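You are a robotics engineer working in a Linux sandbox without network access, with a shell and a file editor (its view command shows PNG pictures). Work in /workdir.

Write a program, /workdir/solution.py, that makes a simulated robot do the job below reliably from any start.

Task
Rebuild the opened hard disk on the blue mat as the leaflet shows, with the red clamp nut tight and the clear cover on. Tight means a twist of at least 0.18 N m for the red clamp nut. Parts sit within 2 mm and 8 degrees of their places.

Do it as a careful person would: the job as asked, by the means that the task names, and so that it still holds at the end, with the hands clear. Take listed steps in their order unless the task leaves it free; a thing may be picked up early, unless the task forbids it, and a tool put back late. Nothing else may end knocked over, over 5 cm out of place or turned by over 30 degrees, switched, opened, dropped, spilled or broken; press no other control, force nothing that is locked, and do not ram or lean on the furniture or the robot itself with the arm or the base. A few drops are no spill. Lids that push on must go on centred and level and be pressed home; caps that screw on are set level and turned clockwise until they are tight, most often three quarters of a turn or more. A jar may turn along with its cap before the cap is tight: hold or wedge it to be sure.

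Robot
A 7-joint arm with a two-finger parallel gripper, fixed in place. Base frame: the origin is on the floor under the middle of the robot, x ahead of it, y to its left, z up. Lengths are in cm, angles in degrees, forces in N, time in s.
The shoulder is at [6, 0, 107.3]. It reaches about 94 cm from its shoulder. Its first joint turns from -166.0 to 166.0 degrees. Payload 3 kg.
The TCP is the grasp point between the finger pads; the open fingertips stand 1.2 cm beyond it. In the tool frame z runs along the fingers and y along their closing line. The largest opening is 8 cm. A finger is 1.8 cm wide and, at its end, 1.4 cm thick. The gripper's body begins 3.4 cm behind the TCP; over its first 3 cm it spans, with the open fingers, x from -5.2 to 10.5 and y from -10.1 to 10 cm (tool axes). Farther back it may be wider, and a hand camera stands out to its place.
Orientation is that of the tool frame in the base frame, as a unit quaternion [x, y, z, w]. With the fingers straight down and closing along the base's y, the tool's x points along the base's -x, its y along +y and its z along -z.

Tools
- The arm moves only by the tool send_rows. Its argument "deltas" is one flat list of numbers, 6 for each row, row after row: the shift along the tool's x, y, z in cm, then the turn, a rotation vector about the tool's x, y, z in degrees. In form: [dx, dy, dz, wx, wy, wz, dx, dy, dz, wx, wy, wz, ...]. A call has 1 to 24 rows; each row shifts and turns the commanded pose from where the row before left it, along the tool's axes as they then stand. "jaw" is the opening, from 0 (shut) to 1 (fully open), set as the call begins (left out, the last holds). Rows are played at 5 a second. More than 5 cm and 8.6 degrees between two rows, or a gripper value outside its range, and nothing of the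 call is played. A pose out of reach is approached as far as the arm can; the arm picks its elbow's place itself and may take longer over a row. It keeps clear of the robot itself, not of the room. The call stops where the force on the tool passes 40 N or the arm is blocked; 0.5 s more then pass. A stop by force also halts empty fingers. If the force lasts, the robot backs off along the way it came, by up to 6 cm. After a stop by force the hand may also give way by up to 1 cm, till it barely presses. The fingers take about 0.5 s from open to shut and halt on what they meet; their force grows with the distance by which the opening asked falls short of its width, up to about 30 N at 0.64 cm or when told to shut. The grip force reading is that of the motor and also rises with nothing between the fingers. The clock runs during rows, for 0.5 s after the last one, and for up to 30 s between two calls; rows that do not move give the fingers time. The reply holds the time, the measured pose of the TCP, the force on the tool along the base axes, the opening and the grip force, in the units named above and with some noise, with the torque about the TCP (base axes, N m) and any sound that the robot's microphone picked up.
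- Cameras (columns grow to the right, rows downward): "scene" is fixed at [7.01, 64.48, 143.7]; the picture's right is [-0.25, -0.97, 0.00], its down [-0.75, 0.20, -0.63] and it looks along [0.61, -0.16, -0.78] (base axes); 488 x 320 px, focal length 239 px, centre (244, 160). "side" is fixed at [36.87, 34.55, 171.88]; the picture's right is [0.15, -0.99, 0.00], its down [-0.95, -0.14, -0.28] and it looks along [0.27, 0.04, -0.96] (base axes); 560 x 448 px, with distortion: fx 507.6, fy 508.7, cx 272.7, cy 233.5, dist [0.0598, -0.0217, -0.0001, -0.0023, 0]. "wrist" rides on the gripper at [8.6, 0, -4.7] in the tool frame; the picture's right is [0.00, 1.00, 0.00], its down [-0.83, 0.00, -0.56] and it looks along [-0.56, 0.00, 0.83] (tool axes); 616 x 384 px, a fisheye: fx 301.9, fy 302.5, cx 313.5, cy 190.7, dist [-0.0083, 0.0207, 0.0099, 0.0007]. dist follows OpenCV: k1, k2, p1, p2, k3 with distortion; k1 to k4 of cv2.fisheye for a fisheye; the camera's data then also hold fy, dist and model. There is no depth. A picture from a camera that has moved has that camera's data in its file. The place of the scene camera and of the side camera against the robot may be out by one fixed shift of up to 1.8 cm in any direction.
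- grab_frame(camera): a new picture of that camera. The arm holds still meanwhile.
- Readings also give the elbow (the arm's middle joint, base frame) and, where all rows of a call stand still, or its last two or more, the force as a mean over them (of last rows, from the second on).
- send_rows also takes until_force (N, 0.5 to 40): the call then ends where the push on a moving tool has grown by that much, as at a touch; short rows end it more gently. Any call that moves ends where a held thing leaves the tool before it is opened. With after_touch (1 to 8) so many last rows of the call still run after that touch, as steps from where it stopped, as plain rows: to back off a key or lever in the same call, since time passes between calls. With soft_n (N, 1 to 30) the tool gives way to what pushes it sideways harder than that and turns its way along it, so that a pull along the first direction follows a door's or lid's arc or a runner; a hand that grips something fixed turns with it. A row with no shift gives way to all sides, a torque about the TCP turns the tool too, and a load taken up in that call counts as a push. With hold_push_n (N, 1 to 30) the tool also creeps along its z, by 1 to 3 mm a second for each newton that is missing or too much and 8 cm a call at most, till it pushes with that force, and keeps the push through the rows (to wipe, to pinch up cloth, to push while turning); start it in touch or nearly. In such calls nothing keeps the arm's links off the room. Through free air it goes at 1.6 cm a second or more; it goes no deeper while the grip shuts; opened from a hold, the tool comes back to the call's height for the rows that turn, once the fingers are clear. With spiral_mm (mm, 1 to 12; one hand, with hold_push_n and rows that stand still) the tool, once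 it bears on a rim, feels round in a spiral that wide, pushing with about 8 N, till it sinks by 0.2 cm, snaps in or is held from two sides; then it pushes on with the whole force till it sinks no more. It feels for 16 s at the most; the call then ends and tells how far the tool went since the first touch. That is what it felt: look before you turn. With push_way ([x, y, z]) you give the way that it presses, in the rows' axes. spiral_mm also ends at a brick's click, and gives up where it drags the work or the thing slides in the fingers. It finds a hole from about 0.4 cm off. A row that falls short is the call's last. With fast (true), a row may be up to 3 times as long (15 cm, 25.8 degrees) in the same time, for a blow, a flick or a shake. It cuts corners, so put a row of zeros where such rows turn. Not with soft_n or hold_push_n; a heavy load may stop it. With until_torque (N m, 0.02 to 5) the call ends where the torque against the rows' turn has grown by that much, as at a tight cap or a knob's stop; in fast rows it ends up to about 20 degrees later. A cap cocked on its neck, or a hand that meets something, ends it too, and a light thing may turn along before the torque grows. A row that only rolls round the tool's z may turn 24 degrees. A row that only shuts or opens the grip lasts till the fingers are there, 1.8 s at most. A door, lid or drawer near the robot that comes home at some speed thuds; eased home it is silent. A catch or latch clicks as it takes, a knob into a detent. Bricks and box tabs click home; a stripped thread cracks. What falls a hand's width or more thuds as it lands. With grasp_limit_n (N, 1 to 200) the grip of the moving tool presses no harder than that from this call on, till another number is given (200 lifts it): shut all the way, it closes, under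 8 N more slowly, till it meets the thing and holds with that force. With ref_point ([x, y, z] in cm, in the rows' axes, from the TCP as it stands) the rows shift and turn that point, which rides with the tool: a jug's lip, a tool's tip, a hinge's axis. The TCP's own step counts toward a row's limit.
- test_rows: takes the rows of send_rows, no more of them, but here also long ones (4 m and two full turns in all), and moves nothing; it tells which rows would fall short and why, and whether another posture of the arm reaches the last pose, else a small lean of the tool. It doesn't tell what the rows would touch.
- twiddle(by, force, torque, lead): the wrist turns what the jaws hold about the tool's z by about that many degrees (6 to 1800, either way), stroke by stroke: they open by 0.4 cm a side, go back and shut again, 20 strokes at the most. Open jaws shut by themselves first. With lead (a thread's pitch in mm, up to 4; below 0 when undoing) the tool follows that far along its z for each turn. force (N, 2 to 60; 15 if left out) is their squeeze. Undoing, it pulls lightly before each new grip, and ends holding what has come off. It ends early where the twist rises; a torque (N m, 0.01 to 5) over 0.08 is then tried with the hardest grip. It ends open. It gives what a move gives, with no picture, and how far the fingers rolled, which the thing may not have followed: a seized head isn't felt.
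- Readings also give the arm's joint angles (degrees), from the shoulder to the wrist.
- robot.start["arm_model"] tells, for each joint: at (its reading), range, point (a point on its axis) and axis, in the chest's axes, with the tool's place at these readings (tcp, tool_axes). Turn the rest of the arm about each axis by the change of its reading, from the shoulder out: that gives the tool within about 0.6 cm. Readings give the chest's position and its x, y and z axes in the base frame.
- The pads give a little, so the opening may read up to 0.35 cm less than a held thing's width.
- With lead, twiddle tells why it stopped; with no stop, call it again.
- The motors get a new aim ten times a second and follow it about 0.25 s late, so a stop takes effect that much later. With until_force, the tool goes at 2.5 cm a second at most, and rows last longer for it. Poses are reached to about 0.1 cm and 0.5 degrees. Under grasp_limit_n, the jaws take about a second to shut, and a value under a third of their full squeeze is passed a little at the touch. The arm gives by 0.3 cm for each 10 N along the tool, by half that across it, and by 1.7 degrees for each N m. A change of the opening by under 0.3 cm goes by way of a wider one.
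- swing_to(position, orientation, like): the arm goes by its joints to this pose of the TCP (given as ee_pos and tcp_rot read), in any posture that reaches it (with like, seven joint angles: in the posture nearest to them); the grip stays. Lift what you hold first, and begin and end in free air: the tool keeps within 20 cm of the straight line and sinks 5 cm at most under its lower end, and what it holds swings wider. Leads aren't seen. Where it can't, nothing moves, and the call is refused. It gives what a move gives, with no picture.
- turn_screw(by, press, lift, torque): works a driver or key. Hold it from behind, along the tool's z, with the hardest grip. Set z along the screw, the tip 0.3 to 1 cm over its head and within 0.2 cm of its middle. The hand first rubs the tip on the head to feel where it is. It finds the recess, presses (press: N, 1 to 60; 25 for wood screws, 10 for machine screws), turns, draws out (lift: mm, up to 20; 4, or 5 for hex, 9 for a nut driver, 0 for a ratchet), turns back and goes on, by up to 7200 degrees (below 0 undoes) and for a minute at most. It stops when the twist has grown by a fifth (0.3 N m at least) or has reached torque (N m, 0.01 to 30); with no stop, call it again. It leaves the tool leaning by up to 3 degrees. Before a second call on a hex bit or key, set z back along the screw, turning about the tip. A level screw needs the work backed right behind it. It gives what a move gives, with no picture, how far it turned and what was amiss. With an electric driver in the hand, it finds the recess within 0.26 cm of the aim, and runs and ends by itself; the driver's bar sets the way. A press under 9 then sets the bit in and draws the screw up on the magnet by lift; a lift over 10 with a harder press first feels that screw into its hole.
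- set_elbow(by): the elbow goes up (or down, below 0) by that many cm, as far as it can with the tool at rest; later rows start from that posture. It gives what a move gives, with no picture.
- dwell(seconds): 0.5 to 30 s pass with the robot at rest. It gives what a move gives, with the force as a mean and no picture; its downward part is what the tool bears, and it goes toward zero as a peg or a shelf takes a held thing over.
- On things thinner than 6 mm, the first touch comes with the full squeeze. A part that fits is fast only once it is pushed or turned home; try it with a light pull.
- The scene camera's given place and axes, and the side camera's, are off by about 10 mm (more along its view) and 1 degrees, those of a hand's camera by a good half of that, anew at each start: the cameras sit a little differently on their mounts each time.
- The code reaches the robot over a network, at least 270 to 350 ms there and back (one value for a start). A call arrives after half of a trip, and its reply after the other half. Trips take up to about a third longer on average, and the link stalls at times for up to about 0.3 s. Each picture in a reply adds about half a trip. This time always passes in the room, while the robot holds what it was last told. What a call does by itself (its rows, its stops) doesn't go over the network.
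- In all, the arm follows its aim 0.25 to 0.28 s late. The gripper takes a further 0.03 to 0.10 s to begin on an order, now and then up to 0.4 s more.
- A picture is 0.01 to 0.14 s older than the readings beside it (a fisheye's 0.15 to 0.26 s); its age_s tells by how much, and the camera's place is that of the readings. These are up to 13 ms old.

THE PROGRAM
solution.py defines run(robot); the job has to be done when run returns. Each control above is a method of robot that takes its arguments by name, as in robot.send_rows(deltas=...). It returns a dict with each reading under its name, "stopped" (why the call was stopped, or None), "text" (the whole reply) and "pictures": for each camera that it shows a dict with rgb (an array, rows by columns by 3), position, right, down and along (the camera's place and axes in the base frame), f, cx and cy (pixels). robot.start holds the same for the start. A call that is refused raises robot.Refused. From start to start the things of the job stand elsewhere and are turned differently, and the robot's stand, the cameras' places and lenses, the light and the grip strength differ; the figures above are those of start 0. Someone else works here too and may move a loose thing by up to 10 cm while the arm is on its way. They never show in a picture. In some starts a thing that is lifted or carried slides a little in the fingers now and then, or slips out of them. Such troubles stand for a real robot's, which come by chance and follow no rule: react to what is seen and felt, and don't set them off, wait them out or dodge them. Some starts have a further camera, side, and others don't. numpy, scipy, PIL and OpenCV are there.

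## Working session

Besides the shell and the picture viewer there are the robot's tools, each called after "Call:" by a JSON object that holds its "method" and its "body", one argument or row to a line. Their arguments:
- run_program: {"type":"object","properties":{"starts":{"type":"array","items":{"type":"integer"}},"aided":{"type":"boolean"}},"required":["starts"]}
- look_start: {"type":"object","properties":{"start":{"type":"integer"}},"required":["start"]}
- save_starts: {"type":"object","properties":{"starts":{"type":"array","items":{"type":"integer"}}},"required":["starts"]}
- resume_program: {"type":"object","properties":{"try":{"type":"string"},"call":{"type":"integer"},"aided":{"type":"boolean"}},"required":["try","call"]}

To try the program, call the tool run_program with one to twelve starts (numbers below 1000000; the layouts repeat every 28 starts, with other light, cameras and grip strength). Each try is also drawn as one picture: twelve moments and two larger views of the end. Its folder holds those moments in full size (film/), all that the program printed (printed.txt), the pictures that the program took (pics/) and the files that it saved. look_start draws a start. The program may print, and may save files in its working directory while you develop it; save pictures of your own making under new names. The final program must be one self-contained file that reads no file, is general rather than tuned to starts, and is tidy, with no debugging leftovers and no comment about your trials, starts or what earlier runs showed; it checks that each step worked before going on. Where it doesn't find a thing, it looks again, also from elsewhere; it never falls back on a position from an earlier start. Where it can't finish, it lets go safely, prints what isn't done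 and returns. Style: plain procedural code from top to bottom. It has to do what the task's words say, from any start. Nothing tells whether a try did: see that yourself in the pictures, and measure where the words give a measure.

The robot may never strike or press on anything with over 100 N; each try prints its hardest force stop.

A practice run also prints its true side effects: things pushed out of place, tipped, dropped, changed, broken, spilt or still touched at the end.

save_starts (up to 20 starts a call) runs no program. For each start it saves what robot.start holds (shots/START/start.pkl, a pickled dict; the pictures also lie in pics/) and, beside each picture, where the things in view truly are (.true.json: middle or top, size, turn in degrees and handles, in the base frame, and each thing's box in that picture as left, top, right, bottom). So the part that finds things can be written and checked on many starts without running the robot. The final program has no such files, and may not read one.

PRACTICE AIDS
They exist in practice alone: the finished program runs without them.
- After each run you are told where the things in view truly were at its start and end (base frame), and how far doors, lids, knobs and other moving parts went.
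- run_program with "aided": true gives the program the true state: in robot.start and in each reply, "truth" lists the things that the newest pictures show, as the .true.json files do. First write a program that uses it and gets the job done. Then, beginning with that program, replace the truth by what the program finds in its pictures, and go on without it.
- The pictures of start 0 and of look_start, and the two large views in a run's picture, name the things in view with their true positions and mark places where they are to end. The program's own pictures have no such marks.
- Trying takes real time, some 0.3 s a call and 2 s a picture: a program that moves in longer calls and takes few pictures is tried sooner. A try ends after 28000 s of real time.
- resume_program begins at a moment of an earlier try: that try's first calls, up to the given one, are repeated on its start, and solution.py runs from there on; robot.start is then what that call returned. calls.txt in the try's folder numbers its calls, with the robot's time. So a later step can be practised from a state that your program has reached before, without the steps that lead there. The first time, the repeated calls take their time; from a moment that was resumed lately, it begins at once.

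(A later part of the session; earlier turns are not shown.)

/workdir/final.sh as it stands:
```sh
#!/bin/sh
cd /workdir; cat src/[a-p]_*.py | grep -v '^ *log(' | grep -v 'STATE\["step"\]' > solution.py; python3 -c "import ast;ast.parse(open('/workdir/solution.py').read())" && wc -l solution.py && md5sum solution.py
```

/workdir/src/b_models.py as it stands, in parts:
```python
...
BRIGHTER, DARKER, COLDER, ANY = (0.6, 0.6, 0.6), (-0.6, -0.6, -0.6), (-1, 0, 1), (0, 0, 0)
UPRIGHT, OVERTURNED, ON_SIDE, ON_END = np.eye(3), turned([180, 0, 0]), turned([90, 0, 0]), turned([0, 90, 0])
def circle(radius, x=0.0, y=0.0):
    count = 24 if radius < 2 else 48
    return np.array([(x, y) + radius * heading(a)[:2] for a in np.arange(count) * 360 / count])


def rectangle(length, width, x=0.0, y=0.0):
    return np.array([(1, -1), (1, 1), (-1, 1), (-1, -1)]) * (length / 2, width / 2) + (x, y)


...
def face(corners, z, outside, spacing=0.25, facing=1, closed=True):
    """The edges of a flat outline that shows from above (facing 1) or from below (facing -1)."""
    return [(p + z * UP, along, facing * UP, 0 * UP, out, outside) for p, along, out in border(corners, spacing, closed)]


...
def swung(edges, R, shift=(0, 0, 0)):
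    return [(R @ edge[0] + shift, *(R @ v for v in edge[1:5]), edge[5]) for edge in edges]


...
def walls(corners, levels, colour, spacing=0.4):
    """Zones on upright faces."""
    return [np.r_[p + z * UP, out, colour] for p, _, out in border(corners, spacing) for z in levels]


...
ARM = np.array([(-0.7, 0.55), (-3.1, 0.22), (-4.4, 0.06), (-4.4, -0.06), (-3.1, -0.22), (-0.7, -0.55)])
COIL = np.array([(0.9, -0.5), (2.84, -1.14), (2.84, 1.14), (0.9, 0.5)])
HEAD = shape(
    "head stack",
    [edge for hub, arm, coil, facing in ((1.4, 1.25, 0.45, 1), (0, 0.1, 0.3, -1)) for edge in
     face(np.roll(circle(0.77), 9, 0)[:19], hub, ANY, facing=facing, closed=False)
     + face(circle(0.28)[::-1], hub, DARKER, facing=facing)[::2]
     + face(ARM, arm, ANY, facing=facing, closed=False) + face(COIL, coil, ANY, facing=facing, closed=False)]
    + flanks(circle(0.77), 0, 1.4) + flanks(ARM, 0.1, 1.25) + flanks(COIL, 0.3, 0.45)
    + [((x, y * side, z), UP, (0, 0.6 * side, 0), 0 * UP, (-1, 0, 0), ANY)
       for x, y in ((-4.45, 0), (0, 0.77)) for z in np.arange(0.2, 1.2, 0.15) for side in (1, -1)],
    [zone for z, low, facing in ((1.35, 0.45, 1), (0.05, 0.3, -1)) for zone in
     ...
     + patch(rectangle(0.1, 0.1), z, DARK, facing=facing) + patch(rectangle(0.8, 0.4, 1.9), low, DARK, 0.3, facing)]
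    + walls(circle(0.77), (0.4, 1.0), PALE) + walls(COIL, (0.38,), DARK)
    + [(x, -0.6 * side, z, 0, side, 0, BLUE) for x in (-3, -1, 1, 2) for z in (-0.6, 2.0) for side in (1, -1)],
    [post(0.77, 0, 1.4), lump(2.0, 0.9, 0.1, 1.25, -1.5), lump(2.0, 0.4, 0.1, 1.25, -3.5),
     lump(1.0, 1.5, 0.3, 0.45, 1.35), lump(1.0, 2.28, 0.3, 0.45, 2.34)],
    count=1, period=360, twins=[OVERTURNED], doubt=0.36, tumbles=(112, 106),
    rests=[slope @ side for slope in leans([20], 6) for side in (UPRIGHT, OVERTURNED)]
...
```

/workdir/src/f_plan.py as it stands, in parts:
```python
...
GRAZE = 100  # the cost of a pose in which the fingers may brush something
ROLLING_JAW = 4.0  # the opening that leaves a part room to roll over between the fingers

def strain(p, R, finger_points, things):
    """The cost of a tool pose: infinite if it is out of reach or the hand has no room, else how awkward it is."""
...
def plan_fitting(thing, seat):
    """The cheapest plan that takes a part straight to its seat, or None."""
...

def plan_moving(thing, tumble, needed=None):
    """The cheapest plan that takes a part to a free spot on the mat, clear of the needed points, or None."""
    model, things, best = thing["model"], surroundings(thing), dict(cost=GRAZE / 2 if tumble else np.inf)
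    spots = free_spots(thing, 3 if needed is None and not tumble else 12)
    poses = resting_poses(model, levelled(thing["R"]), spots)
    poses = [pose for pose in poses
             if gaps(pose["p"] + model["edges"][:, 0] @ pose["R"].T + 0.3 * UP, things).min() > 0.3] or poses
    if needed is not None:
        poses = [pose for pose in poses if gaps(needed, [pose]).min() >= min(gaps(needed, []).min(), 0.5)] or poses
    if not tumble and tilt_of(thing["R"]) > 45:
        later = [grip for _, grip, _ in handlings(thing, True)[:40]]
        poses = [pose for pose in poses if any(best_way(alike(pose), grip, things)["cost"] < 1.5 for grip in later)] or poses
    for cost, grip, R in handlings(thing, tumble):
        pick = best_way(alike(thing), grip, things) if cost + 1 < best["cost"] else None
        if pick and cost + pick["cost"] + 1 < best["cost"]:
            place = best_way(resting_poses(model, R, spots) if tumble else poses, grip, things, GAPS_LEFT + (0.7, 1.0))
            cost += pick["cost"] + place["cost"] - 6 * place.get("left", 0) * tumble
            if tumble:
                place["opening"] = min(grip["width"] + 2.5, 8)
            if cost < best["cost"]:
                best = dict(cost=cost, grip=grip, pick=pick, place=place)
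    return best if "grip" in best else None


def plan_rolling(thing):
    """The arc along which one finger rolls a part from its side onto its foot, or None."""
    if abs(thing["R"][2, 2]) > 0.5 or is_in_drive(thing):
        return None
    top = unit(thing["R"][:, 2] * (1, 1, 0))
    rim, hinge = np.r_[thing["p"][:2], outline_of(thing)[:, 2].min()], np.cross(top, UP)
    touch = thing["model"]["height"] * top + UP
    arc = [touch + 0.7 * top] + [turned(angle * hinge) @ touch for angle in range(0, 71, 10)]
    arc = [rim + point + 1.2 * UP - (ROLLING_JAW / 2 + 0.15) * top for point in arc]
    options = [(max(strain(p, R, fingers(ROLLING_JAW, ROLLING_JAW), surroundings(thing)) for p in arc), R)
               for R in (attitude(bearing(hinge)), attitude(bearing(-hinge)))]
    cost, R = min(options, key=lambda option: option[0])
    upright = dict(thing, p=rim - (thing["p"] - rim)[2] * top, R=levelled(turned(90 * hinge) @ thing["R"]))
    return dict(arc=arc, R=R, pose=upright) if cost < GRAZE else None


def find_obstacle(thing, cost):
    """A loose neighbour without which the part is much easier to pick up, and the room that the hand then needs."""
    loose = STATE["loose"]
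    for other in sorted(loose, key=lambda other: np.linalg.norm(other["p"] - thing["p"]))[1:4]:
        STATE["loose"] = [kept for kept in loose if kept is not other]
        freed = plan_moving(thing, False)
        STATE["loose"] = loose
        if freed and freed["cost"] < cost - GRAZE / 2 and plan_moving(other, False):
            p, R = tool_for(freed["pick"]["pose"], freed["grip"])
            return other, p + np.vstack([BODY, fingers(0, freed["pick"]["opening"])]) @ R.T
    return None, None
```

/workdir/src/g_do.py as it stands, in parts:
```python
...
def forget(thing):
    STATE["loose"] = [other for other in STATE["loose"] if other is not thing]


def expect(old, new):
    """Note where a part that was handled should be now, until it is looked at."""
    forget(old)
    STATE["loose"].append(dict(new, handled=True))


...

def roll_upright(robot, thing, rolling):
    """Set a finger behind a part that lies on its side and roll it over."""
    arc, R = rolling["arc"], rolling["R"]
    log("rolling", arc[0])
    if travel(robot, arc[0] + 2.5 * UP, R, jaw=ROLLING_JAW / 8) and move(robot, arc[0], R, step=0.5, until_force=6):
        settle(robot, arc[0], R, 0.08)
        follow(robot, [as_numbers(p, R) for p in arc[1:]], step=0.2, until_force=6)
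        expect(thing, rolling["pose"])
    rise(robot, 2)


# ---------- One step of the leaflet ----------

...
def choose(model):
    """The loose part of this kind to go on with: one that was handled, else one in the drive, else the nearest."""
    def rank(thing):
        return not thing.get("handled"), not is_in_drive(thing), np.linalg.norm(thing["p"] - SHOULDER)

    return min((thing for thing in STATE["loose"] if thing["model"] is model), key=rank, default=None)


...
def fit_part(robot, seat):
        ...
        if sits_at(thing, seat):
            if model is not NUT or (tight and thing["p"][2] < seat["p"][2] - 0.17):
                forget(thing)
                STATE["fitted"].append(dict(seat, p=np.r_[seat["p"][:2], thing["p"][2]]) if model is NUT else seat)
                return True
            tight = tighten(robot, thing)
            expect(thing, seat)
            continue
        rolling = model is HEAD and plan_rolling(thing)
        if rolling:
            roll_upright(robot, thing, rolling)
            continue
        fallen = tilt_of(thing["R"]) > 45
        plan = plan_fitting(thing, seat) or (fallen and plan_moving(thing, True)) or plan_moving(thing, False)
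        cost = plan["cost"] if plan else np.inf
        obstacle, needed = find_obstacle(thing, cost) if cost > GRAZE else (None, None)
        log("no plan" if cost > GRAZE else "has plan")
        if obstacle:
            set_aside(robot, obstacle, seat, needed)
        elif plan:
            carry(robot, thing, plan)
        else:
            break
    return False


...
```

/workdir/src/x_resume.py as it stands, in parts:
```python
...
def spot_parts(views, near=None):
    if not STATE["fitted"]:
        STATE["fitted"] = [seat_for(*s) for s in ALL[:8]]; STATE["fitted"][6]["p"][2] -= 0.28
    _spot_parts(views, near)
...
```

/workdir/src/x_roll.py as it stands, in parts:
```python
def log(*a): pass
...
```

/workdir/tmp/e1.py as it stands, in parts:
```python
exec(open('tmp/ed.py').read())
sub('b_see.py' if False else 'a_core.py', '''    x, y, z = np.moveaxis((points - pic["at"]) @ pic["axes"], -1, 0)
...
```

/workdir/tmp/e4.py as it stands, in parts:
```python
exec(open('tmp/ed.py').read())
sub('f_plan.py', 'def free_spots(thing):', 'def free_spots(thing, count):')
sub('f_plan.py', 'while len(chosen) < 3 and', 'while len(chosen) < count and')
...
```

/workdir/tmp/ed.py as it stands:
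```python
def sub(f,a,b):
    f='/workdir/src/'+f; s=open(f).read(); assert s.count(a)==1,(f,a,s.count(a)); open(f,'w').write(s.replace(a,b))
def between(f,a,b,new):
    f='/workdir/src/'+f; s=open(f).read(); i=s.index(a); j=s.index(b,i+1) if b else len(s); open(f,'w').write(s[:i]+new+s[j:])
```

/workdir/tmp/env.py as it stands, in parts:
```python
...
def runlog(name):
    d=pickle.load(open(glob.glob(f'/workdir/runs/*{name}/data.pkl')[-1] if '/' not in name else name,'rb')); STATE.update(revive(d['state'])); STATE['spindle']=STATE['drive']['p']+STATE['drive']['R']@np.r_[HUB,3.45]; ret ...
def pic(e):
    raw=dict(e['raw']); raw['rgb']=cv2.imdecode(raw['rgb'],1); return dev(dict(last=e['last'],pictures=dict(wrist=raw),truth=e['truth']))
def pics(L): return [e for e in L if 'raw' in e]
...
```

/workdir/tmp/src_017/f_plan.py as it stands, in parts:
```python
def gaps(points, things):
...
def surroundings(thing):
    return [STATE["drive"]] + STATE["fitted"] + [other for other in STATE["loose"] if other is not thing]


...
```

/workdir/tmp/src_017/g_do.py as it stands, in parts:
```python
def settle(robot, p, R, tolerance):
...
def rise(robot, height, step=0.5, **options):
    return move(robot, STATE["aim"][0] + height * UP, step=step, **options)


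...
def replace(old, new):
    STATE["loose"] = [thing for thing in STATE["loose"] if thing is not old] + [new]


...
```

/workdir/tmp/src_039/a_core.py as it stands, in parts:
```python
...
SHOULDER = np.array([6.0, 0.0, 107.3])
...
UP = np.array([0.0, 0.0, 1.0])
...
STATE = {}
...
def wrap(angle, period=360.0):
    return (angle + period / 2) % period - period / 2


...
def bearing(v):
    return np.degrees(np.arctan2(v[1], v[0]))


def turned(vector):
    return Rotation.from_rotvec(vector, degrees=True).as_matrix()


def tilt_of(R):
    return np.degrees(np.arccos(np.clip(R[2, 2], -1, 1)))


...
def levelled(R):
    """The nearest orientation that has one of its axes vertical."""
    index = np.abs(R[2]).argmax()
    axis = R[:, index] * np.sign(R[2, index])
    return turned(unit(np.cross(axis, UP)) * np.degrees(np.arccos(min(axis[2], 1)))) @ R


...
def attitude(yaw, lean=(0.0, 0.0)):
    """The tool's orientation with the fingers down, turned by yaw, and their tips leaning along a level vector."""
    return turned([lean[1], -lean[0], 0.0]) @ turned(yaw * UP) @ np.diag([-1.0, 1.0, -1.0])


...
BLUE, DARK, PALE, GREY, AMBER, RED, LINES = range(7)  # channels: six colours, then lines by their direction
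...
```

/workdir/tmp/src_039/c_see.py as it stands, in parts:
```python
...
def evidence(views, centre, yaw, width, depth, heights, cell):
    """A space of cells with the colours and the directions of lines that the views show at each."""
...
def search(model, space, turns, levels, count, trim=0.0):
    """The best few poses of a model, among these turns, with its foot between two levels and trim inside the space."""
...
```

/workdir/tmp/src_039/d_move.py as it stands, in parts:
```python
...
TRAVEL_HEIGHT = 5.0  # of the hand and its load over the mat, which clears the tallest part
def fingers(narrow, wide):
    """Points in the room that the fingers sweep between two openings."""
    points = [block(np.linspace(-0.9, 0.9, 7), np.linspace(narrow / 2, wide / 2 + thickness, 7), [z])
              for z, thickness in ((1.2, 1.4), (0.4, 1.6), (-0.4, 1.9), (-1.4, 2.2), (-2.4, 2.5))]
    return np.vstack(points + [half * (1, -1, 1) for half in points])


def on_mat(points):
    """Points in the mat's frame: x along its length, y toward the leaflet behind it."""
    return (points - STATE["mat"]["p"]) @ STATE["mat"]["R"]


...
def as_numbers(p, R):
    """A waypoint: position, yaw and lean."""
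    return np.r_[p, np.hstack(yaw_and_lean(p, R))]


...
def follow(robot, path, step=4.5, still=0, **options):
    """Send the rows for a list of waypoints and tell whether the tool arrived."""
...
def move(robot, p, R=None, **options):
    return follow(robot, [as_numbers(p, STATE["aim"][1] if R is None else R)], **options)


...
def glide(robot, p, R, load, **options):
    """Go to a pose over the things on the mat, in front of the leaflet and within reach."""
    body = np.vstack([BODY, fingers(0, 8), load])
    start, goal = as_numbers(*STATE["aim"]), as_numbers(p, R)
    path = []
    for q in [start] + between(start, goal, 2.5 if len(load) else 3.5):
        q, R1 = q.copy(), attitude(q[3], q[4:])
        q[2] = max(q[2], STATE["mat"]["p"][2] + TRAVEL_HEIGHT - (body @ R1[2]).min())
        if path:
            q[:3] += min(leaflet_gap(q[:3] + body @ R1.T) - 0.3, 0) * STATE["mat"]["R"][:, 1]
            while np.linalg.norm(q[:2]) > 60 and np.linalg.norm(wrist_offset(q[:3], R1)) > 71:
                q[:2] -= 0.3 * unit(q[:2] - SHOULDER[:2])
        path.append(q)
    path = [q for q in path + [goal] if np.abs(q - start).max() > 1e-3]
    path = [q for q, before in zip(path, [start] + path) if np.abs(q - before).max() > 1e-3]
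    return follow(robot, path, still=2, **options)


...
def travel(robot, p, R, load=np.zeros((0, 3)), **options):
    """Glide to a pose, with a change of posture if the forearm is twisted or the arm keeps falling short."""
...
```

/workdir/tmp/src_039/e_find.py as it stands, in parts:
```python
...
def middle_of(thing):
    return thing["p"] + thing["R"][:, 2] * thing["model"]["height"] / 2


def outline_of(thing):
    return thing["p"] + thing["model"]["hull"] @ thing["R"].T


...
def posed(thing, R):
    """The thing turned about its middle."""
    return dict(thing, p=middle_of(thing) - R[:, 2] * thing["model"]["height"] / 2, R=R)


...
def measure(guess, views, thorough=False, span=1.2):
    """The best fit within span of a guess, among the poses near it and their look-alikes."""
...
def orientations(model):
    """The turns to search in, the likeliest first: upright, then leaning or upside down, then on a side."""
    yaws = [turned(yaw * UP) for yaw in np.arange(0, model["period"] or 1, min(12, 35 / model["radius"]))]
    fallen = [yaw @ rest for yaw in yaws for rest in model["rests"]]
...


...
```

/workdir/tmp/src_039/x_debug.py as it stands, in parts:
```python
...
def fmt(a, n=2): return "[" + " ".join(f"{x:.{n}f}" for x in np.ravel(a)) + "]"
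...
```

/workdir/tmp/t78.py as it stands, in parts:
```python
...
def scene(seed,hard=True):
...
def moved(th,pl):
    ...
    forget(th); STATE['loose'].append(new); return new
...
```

```bash
cd /workdir && python3 - <<'E'
exec(open('tmp/ed.py').read())
s=open('src/f_plan.py').read()
a=s.index('def plan_rolling'); b=s.index('def find_obstacle')
s=s[:a]+s[b:]
new='''def plan_rolling(thing, things):
    """The arc along which one finger rolls the fallen head stack a quarter turn toward upright, or None."""
    mat, rest, best = STATE["mat"], levelled(thing["R"]), dict(cost=6)
    hub, finger_points = np.r_[middle_of(thing)[:2], mat["p"][2]], fingers(ROLLING_JAW, ROLLING_JAW)
    for back in (rest[:, 1], -rest[:, 1]) if rest[2, 2] < -0.5 else (rest[:, 2],):
        hinge, touch = np.cross(back, UP), 1.5 * back + 0.92 * UP
        arc = [touch + 0.7 * back] + [turned(angle * hinge) @ touch - angle / 140 * back for angle in range(0, 71, 10)]
        arc = [hub + point + 1.2 * UP - (ROLLING_JAW / 2 + 0.9) * back for point in arc]
        swivel = turned(33 * rest[2, 2] * np.cross(rest[:, 0], back))  # upside down, it pivots on its tip
        pose = posed(dict(thing, p=thing["p"] - 2.2 * back), swivel @ turned(90 * hinge) @ rest)
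        swept = np.vstack([outline_of(pose) + shift * back for shift in (-1, 0, 1, 2)])
        swept[:, 2] = hub[2] + 0.3
        if gaps(swept, things).min() > 0.2 and (np.abs(on_mat(swept)[:, :2]) < np.array(mat["size"]) / 2).all():
            for R in attitude(bearing(hinge)), attitude(bearing(-hinge)):
                cost = max(strain(p, R, finger_points, things) for p in arc[::2])
                if cost < best["cost"]:
                    best = dict(cost=cost, arc=arc, R=R, pose=pose)
    return best if "arc" in best else None


'''
s=s.replace('def plan_moving(',new+'def plan_moving(',1)
open('src/f_plan.py','w').write(s)
sub('f_plan.py','''    if not tumble and tilt_of(thing["R"]) > 45:
''','''    if model is HEAD and tilt_of(thing["R"]) > 45:
        poses = [pose for pose in poses if plan_rolling(pose, things)] or poses
    elif not tumble and tilt_of(thing["R"]) > 45:
''')
sub('f_plan.py','leaves a part room to roll','leaves the head stack room to roll')
sub('g_do.py','''        rolling = model is HEAD and plan_rolling(thing)
        if rolling:
            roll_upright(robot, thing, rolling)
            continue
        fallen = tilt_of(thing["R"]) > 45
        plan = plan_fitting(thing, seat) or (fallen and plan_moving(thing, True)) or plan_moving(thing, False)
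''','''        fallen = tilt_of(thing["R"]) > 45
        rolling = fallen and model is HEAD and plan_rolling(thing, surroundings(thing))
        if rolling:
            roll_over(robot, thing, rolling)
            continue
        tumbling = fallen and model["tumbles"] and plan_moving(thing, True)
        plan = tumbling or plan_fitting(thing, seat) or plan_moving(thing, False)
''')
s=open('src/g_do.py').read()
a=s.index('def roll_upright'); b=s.index('# ---------- One step')
s=s[:a]+'''def roll_over(robot, thing, rolling):
    """Set a finger beside the fallen head stack and roll it over."""
    arc, R = rolling["arc"], rolling["R"]
    log("rolling", arc[0], "%.1f" % rolling["cost"])
    if travel(robot, arc[0] + 2.5 * UP, R, jaw=ROLLING_JAW / 8) and move(robot, arc[0], R, step=0.5, until_force=6):
        settle(robot, arc[0], R, 0.08)
        follow(robot, [as_numbers(p, R) for p in arc[1:]], step=0.2, until_force=6)
        expect(thing, rolling["pose"])
    else:
        STATE["failed"].append((arc[0], R))
    rise(robot, 2)


'''+s[b:]
open('src/g_do.py','w').write(s)
sub('b_models.py','''    + [((x, y * side, z), UP, (0, 0.6 * side, 0), 0 * UP, (-1, 0, 0), ANY)
       for x, y in ((-4.45, 0), (0, 0.77)) for z in np.arange(0.2, 1.2, 0.15) for side in (1, -1)],''',
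'''    + swung(face(rectangle(0.96, 0.94, -0.1, 0.75), 0.84, COLDER, 0.2, facing=0.6), ON_SIDE)
    + [((-4.45, 0, z), UP, (0, 0.6 * side, 0), 0 * UP, (-1, 0, 0), ANY) for z in np.arange(0.2, 1.2, 0.15) for side in (1, -1)],''')
sub('b_models.py','''    + walls(circle(0.77), (0.4, 1.0), PALE) + walls(COIL, (0.38,), DARK)
''','''    + [zone for zone in walls(circle(0.77), (0.4, 1.0), PALE) if zone[1] > 0] + walls(COIL, (0.38,), DARK)
    + [(x, -0.84, z, 0, -1, 0, AMBER) for x in (-0.35, -0.1, 0.15) for z in (0.5, 0.75, 1.0)]
''')
sub('b_models.py','doubt=0.36, tumbles=(112, 106),','doubt=0.36, tumbles=(),')
E
cat > tmp/t87.py <<'E'
exec(open('/workdir/tmp/t33.py').read().split("if __name__")[0])
def tr(V):
    for v in V[::-1]:
        for t in v['truth'] or []:
            if t['name']=='head stack': return t
def desc(th,t):
    c=middle_of(th)-0.88*th['R'][:,0]; return 'q %.2f*%.2f err %s tilt %d/%d yaw %d'%(th['support'],th['colour'],fmt(t['centre']-c,1),t['tilt'],tilt_of(th['R']),wrap(bearing(th['R'][:,0])-t['yaw']))
for run in sys.argv[1:]:
    L=runlog('042_start'+run); seen=[]; first=False; mat=STATE['mat']
    for e in L:
        if 'raw' in e: seen.append(e)
        elif e['tag'] in('KNOCK','lost'): first=True
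        elif e['tag']=='inspected':
            guess=e['items'][1]
            if abs(guess['R'][2,2])<0.3:
                V=[pic(p) for p in seen[-3:]]; print(run,len(seen),'  inspect',desc(measure(guess,V,True),tr(V)),flush=True)
        elif e['tag']=='searched' and first:
            first=False; V=[pic(p) for p in seen[-9:]]; STATE['fitted']=[]; STATE['loose']=[o for o in e['loose'] if o['model'] is not HEAD]
            spot_parts(V,middle_of(guess)); th=choose(HEAD); print(run,len(seen),'search was',e['items'],th and desc(th,tr(V)),flush=True)
E
(python3 tmp/t87.py 392 393 394 433 > tmp/o0.txt &  python3 tmp/t87.py 398 402 404 405 > tmp/o1.txt; wait); cat tmp/o0.txt tmp/o1.txt
```

```text
392 32 search was [11] q 0.74*0.94 err [0.1 -0.1 0.1] tilt 90/89 yaw 0
393 44 search was [12] q 0.69*0.89 err [-0.0 0.0 0.1] tilt 90/90 yaw -1
393 47   inspect q 0.73*0.97 err [-0.0 -0.0 0.1] tilt 90/90 yaw 0
393 89   inspect q 0.72*0.97 err [-0.0 -0.0 0.1] tilt 90/91 yaw 0
393 104 search was [12] q 0.77*0.81 err [-0.1 0.1 0.1] tilt 90/89 yaw 0
393 107   inspect q 0.75*0.89 err [-0.1 0.1 0.1] tilt 90/90 yaw 0
394 34 search was [12] q 0.83*0.86 err [-0.1 0.0 0.2] tilt 90/89 yaw 1
394 37   inspect q 0.84*0.83 err [-0.1 0.0 0.2] tilt 90/89 yaw 0
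394 52 search was [12] q 0.82*0.98 err [-0.1 0.0 0.2] tilt 90/90 yaw 0
394 55   inspect q 0.84*0.91 err [-0.1 0.0 0.2] tilt 90/90 yaw 0
394 85   inspect q 0.82*0.90 err [-0.1 -0.0 0.2] tilt 90/90 yaw 0
433 33   inspect q 0.09*0.00 err [-1.9 2.2 -2.8] tilt 0/89 yaw -116
433 59 search was [11] None
433 80   inspect q 0.74*1.00 err [-0.1 -0.1 0.2] tilt 90/91 yaw 0
433 101   inspect q 0.76*0.98 err [-0.1 -0.1 0.2] tilt 90/91 yaw 0
398 35 search was [12] q 0.77*0.83 err [0.1 0.2 0.1] tilt 90/89 yaw 0
398 38   inspect q 0.80*0.85 err [0.2 0.1 0.1] tilt 90/90 yaw 0
398 53 search was [11] q 0.75*0.88 err [0.1 0.1 0.1] tilt 90/90 yaw 0
402 35 search was [11] None
402 47   inspect q 0.80*0.87 err [-0.1 -0.1 0.1] tilt 90/92 yaw 0
402 65 search was [12] q 0.72*0.73 err [-0.0 -0.0 0.1] tilt 90/91 yaw 0
402 68   inspect q 0.75*0.87 err [-0.1 -0.0 0.1] tilt 90/92 yaw 0
404 35 search was [12] q 0.79*0.87 err [-0.0 0.1 0.2] tilt 90/89 yaw 0
404 38   inspect q 0.81*0.84 err [-0.0 0.1 0.1] tilt 90/89 yaw 0
404 53 search was [11] q 0.74*0.94 err [-0.1 0.1 0.2] tilt 90/89 yaw 0
404 86   inspect q 0.86*0.97 err [-0.1 0.1 0.1] tilt 90/89 yaw 0
405 29   inspect q 0.21*0.18 err [-1.3 1.7 -2.4] tilt 0/95 yaw -119
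405 65 search was [12] q 0.78*0.83 err [0.0 -0.1 0.1] tilt 90/90 yaw 0
405 68   inspect q 0.84*0.88 err [0.0 -0.1 0.1] tilt 90/89 yaw 0
```

```bash
cd /workdir && cat > tmp/t88.py <<'E'
exec(open('/workdir/tmp/t87.py').read().split("for run in")[0])
Z=HEAD['zones'].copy(); side=Z[:,5]==0
coil=side&(Z[:,6]==DARK)
def wide(c): return [(x,y*s,z,0,s,0,c) for x,y in ((1.4,0.3),(2,0.5),(2.6,0.7)) for z in (0.28,0.48) for s in (1,-1)]
tip=[(x,0.1*s,z,0,s,0,GREY) for x in (-4.2,) for z in (0.4,0.7,1.0) for s in (1,-1)]
VAR=dict(now=Z,deep=np.vstack([Z[~coil],wide(DARK)]),armdark=np.vstack([Z,walls(ARM[[0,1,4,5]],(0.7,),DARK,0.8)]),nocoil=Z[~coil])
for run,n in [a.split(':') for a in sys.argv[1:]]:
    L=runlog('042_start'+run); P=pics(L); mat=STATE['mat']; n=int(n); V=[pic(p) for p in P[n-6:n]]; t=tr(V); STATE['fitted']=[]
    space = evidence(V, mat["p"], mat["yaw"], 72, 46, mat["p"][2] + np.arange(-0.3, 4.7, 0.3), 0.2)
    for k,z in VAR.items():
        HEAD['zones']=z; G=search(HEAD, space, list(orientations(HEAD))[2], mat["p"][2] + np.array([-0.1, 3.7]), 5); out=[]
        for g in G:
            hit=np.linalg.norm(middle_of(g)-t['centre'])<2
            out.append('%.2f'%g['score']+(' *** '+desc(measure(g,V),t) if hit else ''))
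        print(run,n,k,*out,flush=True)
E
(python3 tmp/t88.py 433:59 433:68 392:32 398:35 > tmp/o0.txt &  python3 tmp/t88.py 402:35 402:65 404:35 405:65 > tmp/o1.txt; wait); cat tmp/o0.txt tmp/o1.txt
```

```text
433 59 now 0.34 0.30 0.29 0.28 0.26
433 59 deep 0.35 0.33 0.32 0.32 *** q 0.70*0.81 err [-0.1 -0.0 0.2] tilt 90/89 yaw 0 0.29
433 59 armdark 0.29 0.28 0.27 0.27 0.25
433 59 nocoil 0.51 0.49 0.48 0.43 0.43
433 68 now 0.37 0.31 0.31 0.29 0.26
433 68 deep 0.37 0.35 *** q 0.67*0.84 err [-0.1 -0.0 0.2] tilt 90/89 yaw 0 0.33 0.26 0.25
433 68 armdark 0.32 0.28 *** q 0.67*0.77 err [-0.1 -0.0 0.2] tilt 90/89 yaw 0 0.27 0.26 0.24
433 68 nocoil 0.50 0.49 0.48 0.48 0.43
392 32 now 0.43 0.42 *** q 0.69*0.90 err [0.1 -0.1 0.2] tilt 90/89 yaw -1 0.27 0.26 0.25
392 32 deep 0.38 *** q 0.72*0.90 err [0.1 -0.1 0.2] tilt 90/89 yaw -1 0.32 0.32 0.27 0.26
392 32 armdark 0.38 *** q 0.69*0.84 err [0.1 -0.1 0.2] tilt 90/89 yaw -1 0.37 0.27 0.25 0.25
392 32 nocoil 0.51 0.50 0.49 0.48 0.46 *** q 0.69*0.92 err [0.1 -0.1 0.2] tilt 90/89 yaw -1
398 35 now 0.41 *** q 0.76*0.79 err [0.1 0.2 0.2] tilt 90/89 yaw 0 0.34 0.31 0.27 0.26
398 35 deep 0.42 *** q 0.76*0.83 err [0.1 0.2 0.2] tilt 90/89 yaw 0 0.35 0.34 0.29 0.28
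398 35 armdark 0.38 *** q 0.76*0.76 err [0.1 0.2 0.2] tilt 90/89 yaw 0 0.29 0.29 0.26 0.26
398 35 nocoil 0.50 0.50 0.49 0.48 0.47 *** q 0.76*0.81 err [0.1 0.2 0.2] tilt 90/89 yaw 0
402 35 now 0.40 0.37 *** q 0.71*0.71 err [-0.1 -0.1 0.2] tilt 90/87 yaw 0 0.33 0.30 0.28
402 35 deep 0.39 *** q 0.71*0.77 err [-0.1 -0.1 0.2] tilt 90/87 yaw 0 0.38 0.34 0.30 0.29
402 35 armdark 0.37 *** q 0.74*0.71 err [-0.1 -0.1 0.2] tilt 90/89 yaw 0 0.34 0.33 0.28 0.26
402 35 nocoil 0.49 0.47 0.44 0.43 0.41 *** q 0.71*0.75 err [-0.1 -0.1 0.2] tilt 90/87 yaw 0
402 65 now 0.38 0.33 0.31 0.30 *** q 0.71*0.70 err [-0.0 -0.0 0.2] tilt 90/91 yaw 0 0.29
402 65 deep 0.37 0.34 *** q 0.72*0.75 err [-0.0 -0.0 0.2] tilt 90/91 yaw 0 0.33 0.31 0.28
402 65 armdark 0.33 0.33 0.33 *** q 0.70*0.76 err [0.0 -0.0 0.1] tilt 90/92 yaw 0 0.27 0.26
402 65 nocoil 0.51 0.46 0.44 0.42 0.41 *** q 0.70*0.80 err [0.0 -0.0 0.1] tilt 90/92 yaw 0
404 35 now 0.46 *** q 0.75*0.90 err [-0.2 0.1 0.3] tilt 90/80 yaw -1 0.33 0.30 0.29 0.27
404 35 deep 0.48 *** q 0.75*0.88 err [-0.2 0.1 0.3] tilt 90/80 yaw -1 0.35 0.34 0.29 0.28
404 35 armdark 0.42 *** q 0.75*0.87 err [-0.2 0.1 0.3] tilt 90/80 yaw -1 0.28 0.28 0.28 0.27
404 35 nocoil 0.50 0.49 *** q 0.75*0.89 err [-0.2 0.1 0.3] tilt 90/80 yaw -1 0.48 0.48 0.44
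405 65 now 0.38 *** q 0.76*0.80 err [-0.0 -0.1 0.2] tilt 90/90 yaw 1 0.35 0.32 0.29 0.28
405 65 deep 0.44 *** q 0.75*0.82 err [-0.0 -0.1 0.2] tilt 90/90 yaw 1 0.38 0.33 0.32 0.29
405 65 armdark 0.37 *** q 0.76*0.80 err [-0.0 -0.1 0.2] tilt 90/90 yaw 1 0.30 0.30 0.27 0.26
405 65 nocoil 0.51 0.49 0.47 0.44 *** q 0.76*0.79 err [-0.0 -0.1 0.2] tilt 90/90 yaw 1 0.43
```

```bash
cd /workdir && python3 - <<'E'
exec(open('tmp/ed.py').read())
sub('b_models.py',''' if zone[1] > 0] + walls(COIL, (0.38,), DARK)
''',''' if zone[1] > 0]
    + [(x, (x - 0.5) / 3 * side, z, 0, side, 0, DARK) for x in (1.4, 2.0, 2.6) for z in (0.28, 0.48) for side in (1, -1)]
''')
E
diff -r tmp/src_039 src | grep -v "^Only"; cat src/x_side.py
```

```text
diff -r tmp/src_039/b_models.py src/b_models.py
221,222c221,222
<     + [((x, y * side, z), UP, (0, 0.6 * side, 0), 0 * UP, (-1, 0, 0), ANY)
<        for x, y in ((-4.45, 0), (0, 0.77)) for z in np.arange(0.2, 1.2, 0.15) for side in (1, -1)],
---
>     + swung(face(rectangle(0.96, 0.94, -0.1, 0.75), 0.84, COLDER, 0.2, facing=0.6), ON_SIDE)
>     + [((-4.45, 0, z), UP, (0, 0.6 * side, 0), 0 * UP, (-1, 0, 0), ANY) for z in np.arange(0.2, 1.2, 0.15) for side in (1, -1)],
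226c226,229
<     + walls(circle(0.77), (0.4, 1.0), GREY) + walls(ARM[1:5], (0.7,), GREY, 1.0) + walls(COIL, (0.38,), DARK),
---
>     + [zone for zone in walls(circle(0.77), (0.4, 1.0), PALE) if zone[1] > 0]
>     + [(x, (x - 0.5) / 3 * side, z, 0, side, 0, DARK) for x in (1.4, 2.0, 2.6) for z in (0.28, 0.48) for side in (1, -1)]
>     + [(x, -0.84, z, 0, -1, 0, AMBER) for x in (-0.35, -0.1, 0.15) for z in (0.5, 0.75, 1.0)]
>     + [(x, -0.6 * side, z, 0, side, 0, BLUE) for x in (-3, -1, 1, 2) for z in (-0.6, 2.0) for side in (1, -1)],
229c232
<     count=1, period=360, twins=[OVERTURNED], doubt=0.36, tumbles=(112, 106),
---
>     count=1, period=360, twins=[OVERTURNED], doubt=0.36, tumbles=(),
diff -r tmp/src_039/f_plan.py src/f_plan.py
7a8
> ROLLING_JAW = 4.0  # the opening that leaves the head stack room to roll over between the fingers
121a123,142
> def plan_rolling(thing, things):
>     """The arc along which one finger rolls the fallen head stack a quarter turn toward upright, or None."""
>     mat, rest, best = STATE["mat"], levelled(thing["R"]), dict(cost=6)
>     hub, finger_points = np.r_[middle_of(thing)[:2], mat["p"][2]], fingers(ROLLING_JAW, ROLLING_JAW)
>     for back in (rest[:, 1], -rest[:, 1]) if rest[2, 2] < -0.5 else (rest[:, 2],):
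>         hinge, touch = np.cross(back, UP), 1.5 * back + 0.92 * UP
>         arc = [touch + 0.7 * back] + [turned(angle * hinge) @ touch - angle / 140 * back for angle in range(0, 71, 10)]
>         arc = [hub + point + 1.2 * UP - (ROLLING_JAW / 2 + 0.9) * back for point in arc]
>         swivel = turned(33 * rest[2, 2] * np.cross(rest[:, 0], back))  # upside down, it pivots on its tip
>         pose = posed(dict(thing, p=thing["p"] - 2.2 * back), swivel @ turned(90 * hinge) @ rest)
>         swept = np.vstack([outline_of(pose) + shift * back for shift in (-1, 0, 1, 2)])
>         swept[:, 2] = hub[2] + 0.3
>         if gaps(swept, things).min() > 0.2 and (np.abs(on_mat(swept)[:, :2]) < np.array(mat["size"]) / 2).all():
>             for R in attitude(bearing(hinge)), attitude(bearing(-hinge)):
>                 cost = max(strain(p, R, finger_points, things) for p in arc[::2])
>                 if cost < best["cost"]:
>                     best = dict(cost=cost, arc=arc, R=R, pose=pose)
>     return best if "arc" in best else None
> 
> 
131c152,154
<     if not tumble and tilt_of(thing["R"]) > 45:
---
>     if model is HEAD and tilt_of(thing["R"]) > 45:
>         poses = [pose for pose in poses if plan_rolling(pose, things)] or poses
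>     elif not tumble and tilt_of(thing["R"]) > 45:
diff -r tmp/src_039/g_do.py src/g_do.py
153a154,166
> def roll_over(robot, thing, rolling):
>     """Set a finger beside the fallen head stack and roll it over."""
>     arc, R = rolling["arc"], rolling["R"]
>     log("rolling", arc[0], "%.1f" % rolling["cost"])
>     if travel(robot, arc[0] + 2.5 * UP, R, jaw=ROLLING_JAW / 8) and move(robot, arc[0], R, step=0.5, until_force=6):
>         settle(robot, arc[0], R, 0.08)
>         follow(robot, [as_numbers(p, R) for p in arc[1:]], step=0.2, until_force=6)
>         expect(thing, rolling["pose"])
>     else:
>         STATE["failed"].append((arc[0], R))
>     rise(robot, 2)
> 
> 
283c296,301
<         plan = plan_fitting(thing, seat) or (fallen and plan_moving(thing, True)) or plan_moving(thing, False)
---
>         rolling = fallen and model is HEAD and plan_rolling(thing, surroundings(thing))
>         if rolling:
>             roll_over(robot, thing, rolling)
>             continue
>         tumbling = fallen and model["tumbles"] and plan_moving(thing, True)
>         plan = tumbling or plan_fitting(thing, seat) or plan_moving(thing, False)

STEPS = STEPS[8:9]
COUNT = dict(n=0, moved=False)
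_carry = carry
def carry(robot, thing, plan):
    if thing["model"] is not HEAD or tilt_of(thing["R"]) > 10 or not plan["place"]["pose"]["depth"]:
        return _carry(robot, thing, plan if not plan["place"]["pose"]["depth"] else plan_moving(thing, False))
    if COUNT["n"] == 3: raise RuntimeError("test over")
    side = thing["R"][:, 1] * (1, -1, 1)[COUNT["n"]]; hinge = np.cross(side, UP); touch = 1.54 * side + 0.95 * UP
    arc = [touch + 0.7 * side] + [turned(a * hinge) @ touch for a in range(0, 71, 10)]
    arc = [thing["p"] - 0.77 * side + q + 1.2 * UP - 2.15 * side for q in arc]
    cost, R = min([(max(strain(p, R, fingers(4, 4), surroundings(thing)) for p in arc), R) for R in (attitude(bearing(hinge)), attitude(bearing(-hinge)))], key=lambda o: o[0])
    if cost > 3 or on_mat(thing["p"])[2] > 0.3 or np.abs(on_mat(thing["p"]))[1] > 14:
        return _carry(robot, thing, plan_moving(thing, False))
    COUNT["n"] += 1; log("KNOCK")
    roll_upright(robot, thing, dict(arc=arc, R=R, pose=thing))
_fit_part = fit_part
def fit_part(robot, seat): return _fit_part(robot, seat) or _fit_part(robot, seat)
```

```bash
cd /workdir && python3 - <<'E'
exec(open('tmp/ed.py').read())
sub('d_move.py','''        q[2] = max(q[2], STATE["mat"]["p"][2] + TRAVEL_HEIGHT - (body @ R1[2]).min())
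''','''        wrist_room = max(np.linalg.norm(q[4:]) - 50, 0) / 3
        q[2] = max(q[2], STATE["mat"]["p"][2] + TRAVEL_HEIGHT + wrist_room - (body @ R1[2]).min())
''')
E
cat > tmp/t89.py <<'E'
exec(open('/workdir/tmp/t78.py').read().split("\nif __name__")[0])
def chain2(th,seat):
    out=[]
    for _ in range(9):
        fallen=tilt_of(th['R'])>45; r=fallen and plan_rolling(th,surroundings(th))
        if r: out.append('roll %.1f'%r['cost']); th=moved(th,dict(place=r)); continue
        pl=plan_fitting(th,seat) or plan_moving(th,False)
        if pl and pl['place']['pose']['depth']: return True,out+['fit %.0f'%pl['cost']]
        cost=pl['cost'] if pl else np.inf; ob,need=find_obstacle(th,cost) if cost>GRAZE else (None,None)
        if ob: out.append('aside '+ob['model']['name']); moved(ob,plan_moving(ob,False,need))
        elif pl: out.append("move %.0f w%.1f"%(pl["cost"],pl["grip"]["width"])); th=moved(th,pl)
        else: return False,out+['no plan']
    return False,out
for k in range(int(sys.argv[1]),int(sys.argv[2])):
    sc=scene(4*k+1,False)
    if not sc: continue
    s,th,seat=sc; t0=time.time(); rest=[OVERTURNED,turned([0,-10,0])@ON_SIDE,OVERTURNED,turned([0,-10,0])@ON_SIDE.T][k%4]
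    new=posed(th,th['R']@rest); new['p']=new['p']-on_mat(outline_of(new))[:,2].min()*UP*(k%2==0); forget(th); STATE['loose'].append(new)
    d=f"{k} L{s} tilt {tilt_of(new['R']):.0f} {fmt(on_mat(th['p'])[:2],0)} r{np.linalg.norm((th['p']-SHOULDER)[:2]):.0f}"
    ok,out=chain2(new,seat); print('ok ' if ok else 'BAD',d,out,'%.0fs'%(time.time()-t0),flush=True)
E
(timeout 280 python3 tmp/t89.py 1000 1040 > tmp/o0.txt & timeout 280 python3 tmp/t89.py 1040 1080 > tmp/o1.txt; wait); cat tmp/o0.txt tmp/o1.txt | grep -c ^ok; grep BAD tmp/o0.txt tmp/o1.txt; head -24 tmp/o0.txt
```

```text
76
tmp/o0.txt:BAD 1013 L22 tilt 90 [27 16] r89 ['no plan'] 2s
tmp/o0.txt:BAD 1037 L20 tilt 90 [11 14] r85 ['no plan'] 2s
tmp/o1.txt:BAD 1075 L9 tilt 90 [9 14] r84 ['no plan'] 2s
tmp/o1.txt:BAD 1077 L9 tilt 90 [4 20] r86 ['no plan'] 2s
ok  1000 L16 tilt 180 [-9 -17] r45 ['roll 0.0', 'roll 0.1', 'fit 2'] 0s
ok  1001 L11 tilt 90 [19 17] r83 ['move 4 w1.4', 'roll 0.0', 'fit 2'] 1s
ok  1002 L2 tilt 180 [-7 -18] r39 ['roll 0.3', 'roll 0.2', 'fit 2'] 0s
ok  1003 L21 tilt 90 [29 -17] r45 ['move 3 w1.4', 'roll 0.0', 'fit 2'] 1s
ok  1004 L11 tilt 180 [28 -4] r69 ['move 1 w1.6', 'roll 0.0', 'roll 0.1', 'fit 2'] 1s
ok  1005 L8 tilt 90 [-3 16] r72 ['move 3 w1.4', 'roll 0.0', 'fit 2'] 1s
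ok  1006 L4 tilt 180 [12 16] r81 ['move 2 w7.3', 'roll 0.3', 'roll 0.2', 'fit 2'] 1s
ok  1007 L7 tilt 90 [-16 -11] r56 ['move 2 w1.4', 'roll 0.0', 'fit 2'] 1s
ok  1008 L20 tilt 180 [-13 -19] r48 ['move 0 w1.6', 'roll 0.0', 'roll 0.1', 'fit 2'] 1s
ok  1009 L18 tilt 90 [3 -16] r52 ['roll 0.2', 'fit 2'] 0s
ok  1010 L14 tilt 180 [29 2] r81 ['move 4 w1.6', 'roll 0.1', 'roll 0.2', 'fit 2'] 2s
ok  1011 L18 tilt 90 [2 -5] r62 ['move 4 w1.4', 'roll 0.0', 'fit 2'] 1s
ok  1012 L27 tilt 180 [-2 15] r83 ['move 5 w1.6', 'roll 0.2', 'roll 0.3', 'fit 2'] 1s
BAD 1013 L22 tilt 90 [27 16] r89 ['no plan'] 2s
ok  1014 L15 tilt 180 [8 19] r80 ['move 5 w1.6', 'roll 0.0', 'roll 0.1', 'fit 2'] 1s
ok  1015 L3 tilt 90 [10 -13] r50 ['move 1 w1.4', 'roll 0.0', 'fit 2'] 1s
ok  1016 L10 tilt 180 [8 -13] r59 ['roll 0.1', 'roll 0.0', 'fit 2'] 0s
ok  1017 L16 tilt 90 [1 18] r81 ['move 1 w1.4', 'roll 0.0', 'fit 2'] 1s
ok  1018 L25 tilt 180 [27 10] r89 ['move 17 w1.6', 'roll 0.2', 'roll 0.3', 'fit 2'] 2s
ok  1019 L8 tilt 90 [-5 -6] r51 ['move 1 w1.4', 'roll 0.0', 'fit 2'] 1s
ok  1020 L22 tilt 180 [21 18] r88 ['move 14 w1.6', 'roll 0.3', 'roll 0.2', 'fit 2'] 2s
ok  1021 L25 tilt 90 [-10 -14] r53 ['roll 0.2', 'fit 2'] 0s
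ok  1022 L25 tilt 180 [-15 -10] r57 ['roll 0.1', 'roll 0.2', 'fit 2'] 0s
ok  1023 L16 tilt 90 [5 -17] r49 ['move 1 w1.4', 'roll 0.0', 'fit 2'] 1s
```

```bash
cd /workdir && ./final.sh && wc -l solution.py && awk 'length>130' solution.py | head && grep -n "log(\|STATE\[\"step\"\]\|open(\|imwrite\|truth" solution.py | head -20; python3 -m py_compile solution.py; python3 -m pyflakes solution.py 2>&1 | head
```

```text
1605 solution.py
d793682cb27beb95d922e5d5d4efa65d  solution.py
1605 solution.py
148:    level = np.log(rgb + 8.0)
159:    r, g, b = np.moveaxis(np.log(rgb + 10), -1, 0)
580:                light = cv2.GaussianBlur(np.log(sample(view["rgb"], uv) + 20), (0, 0), 0.8)
python3.13: No module named pyflakes
```

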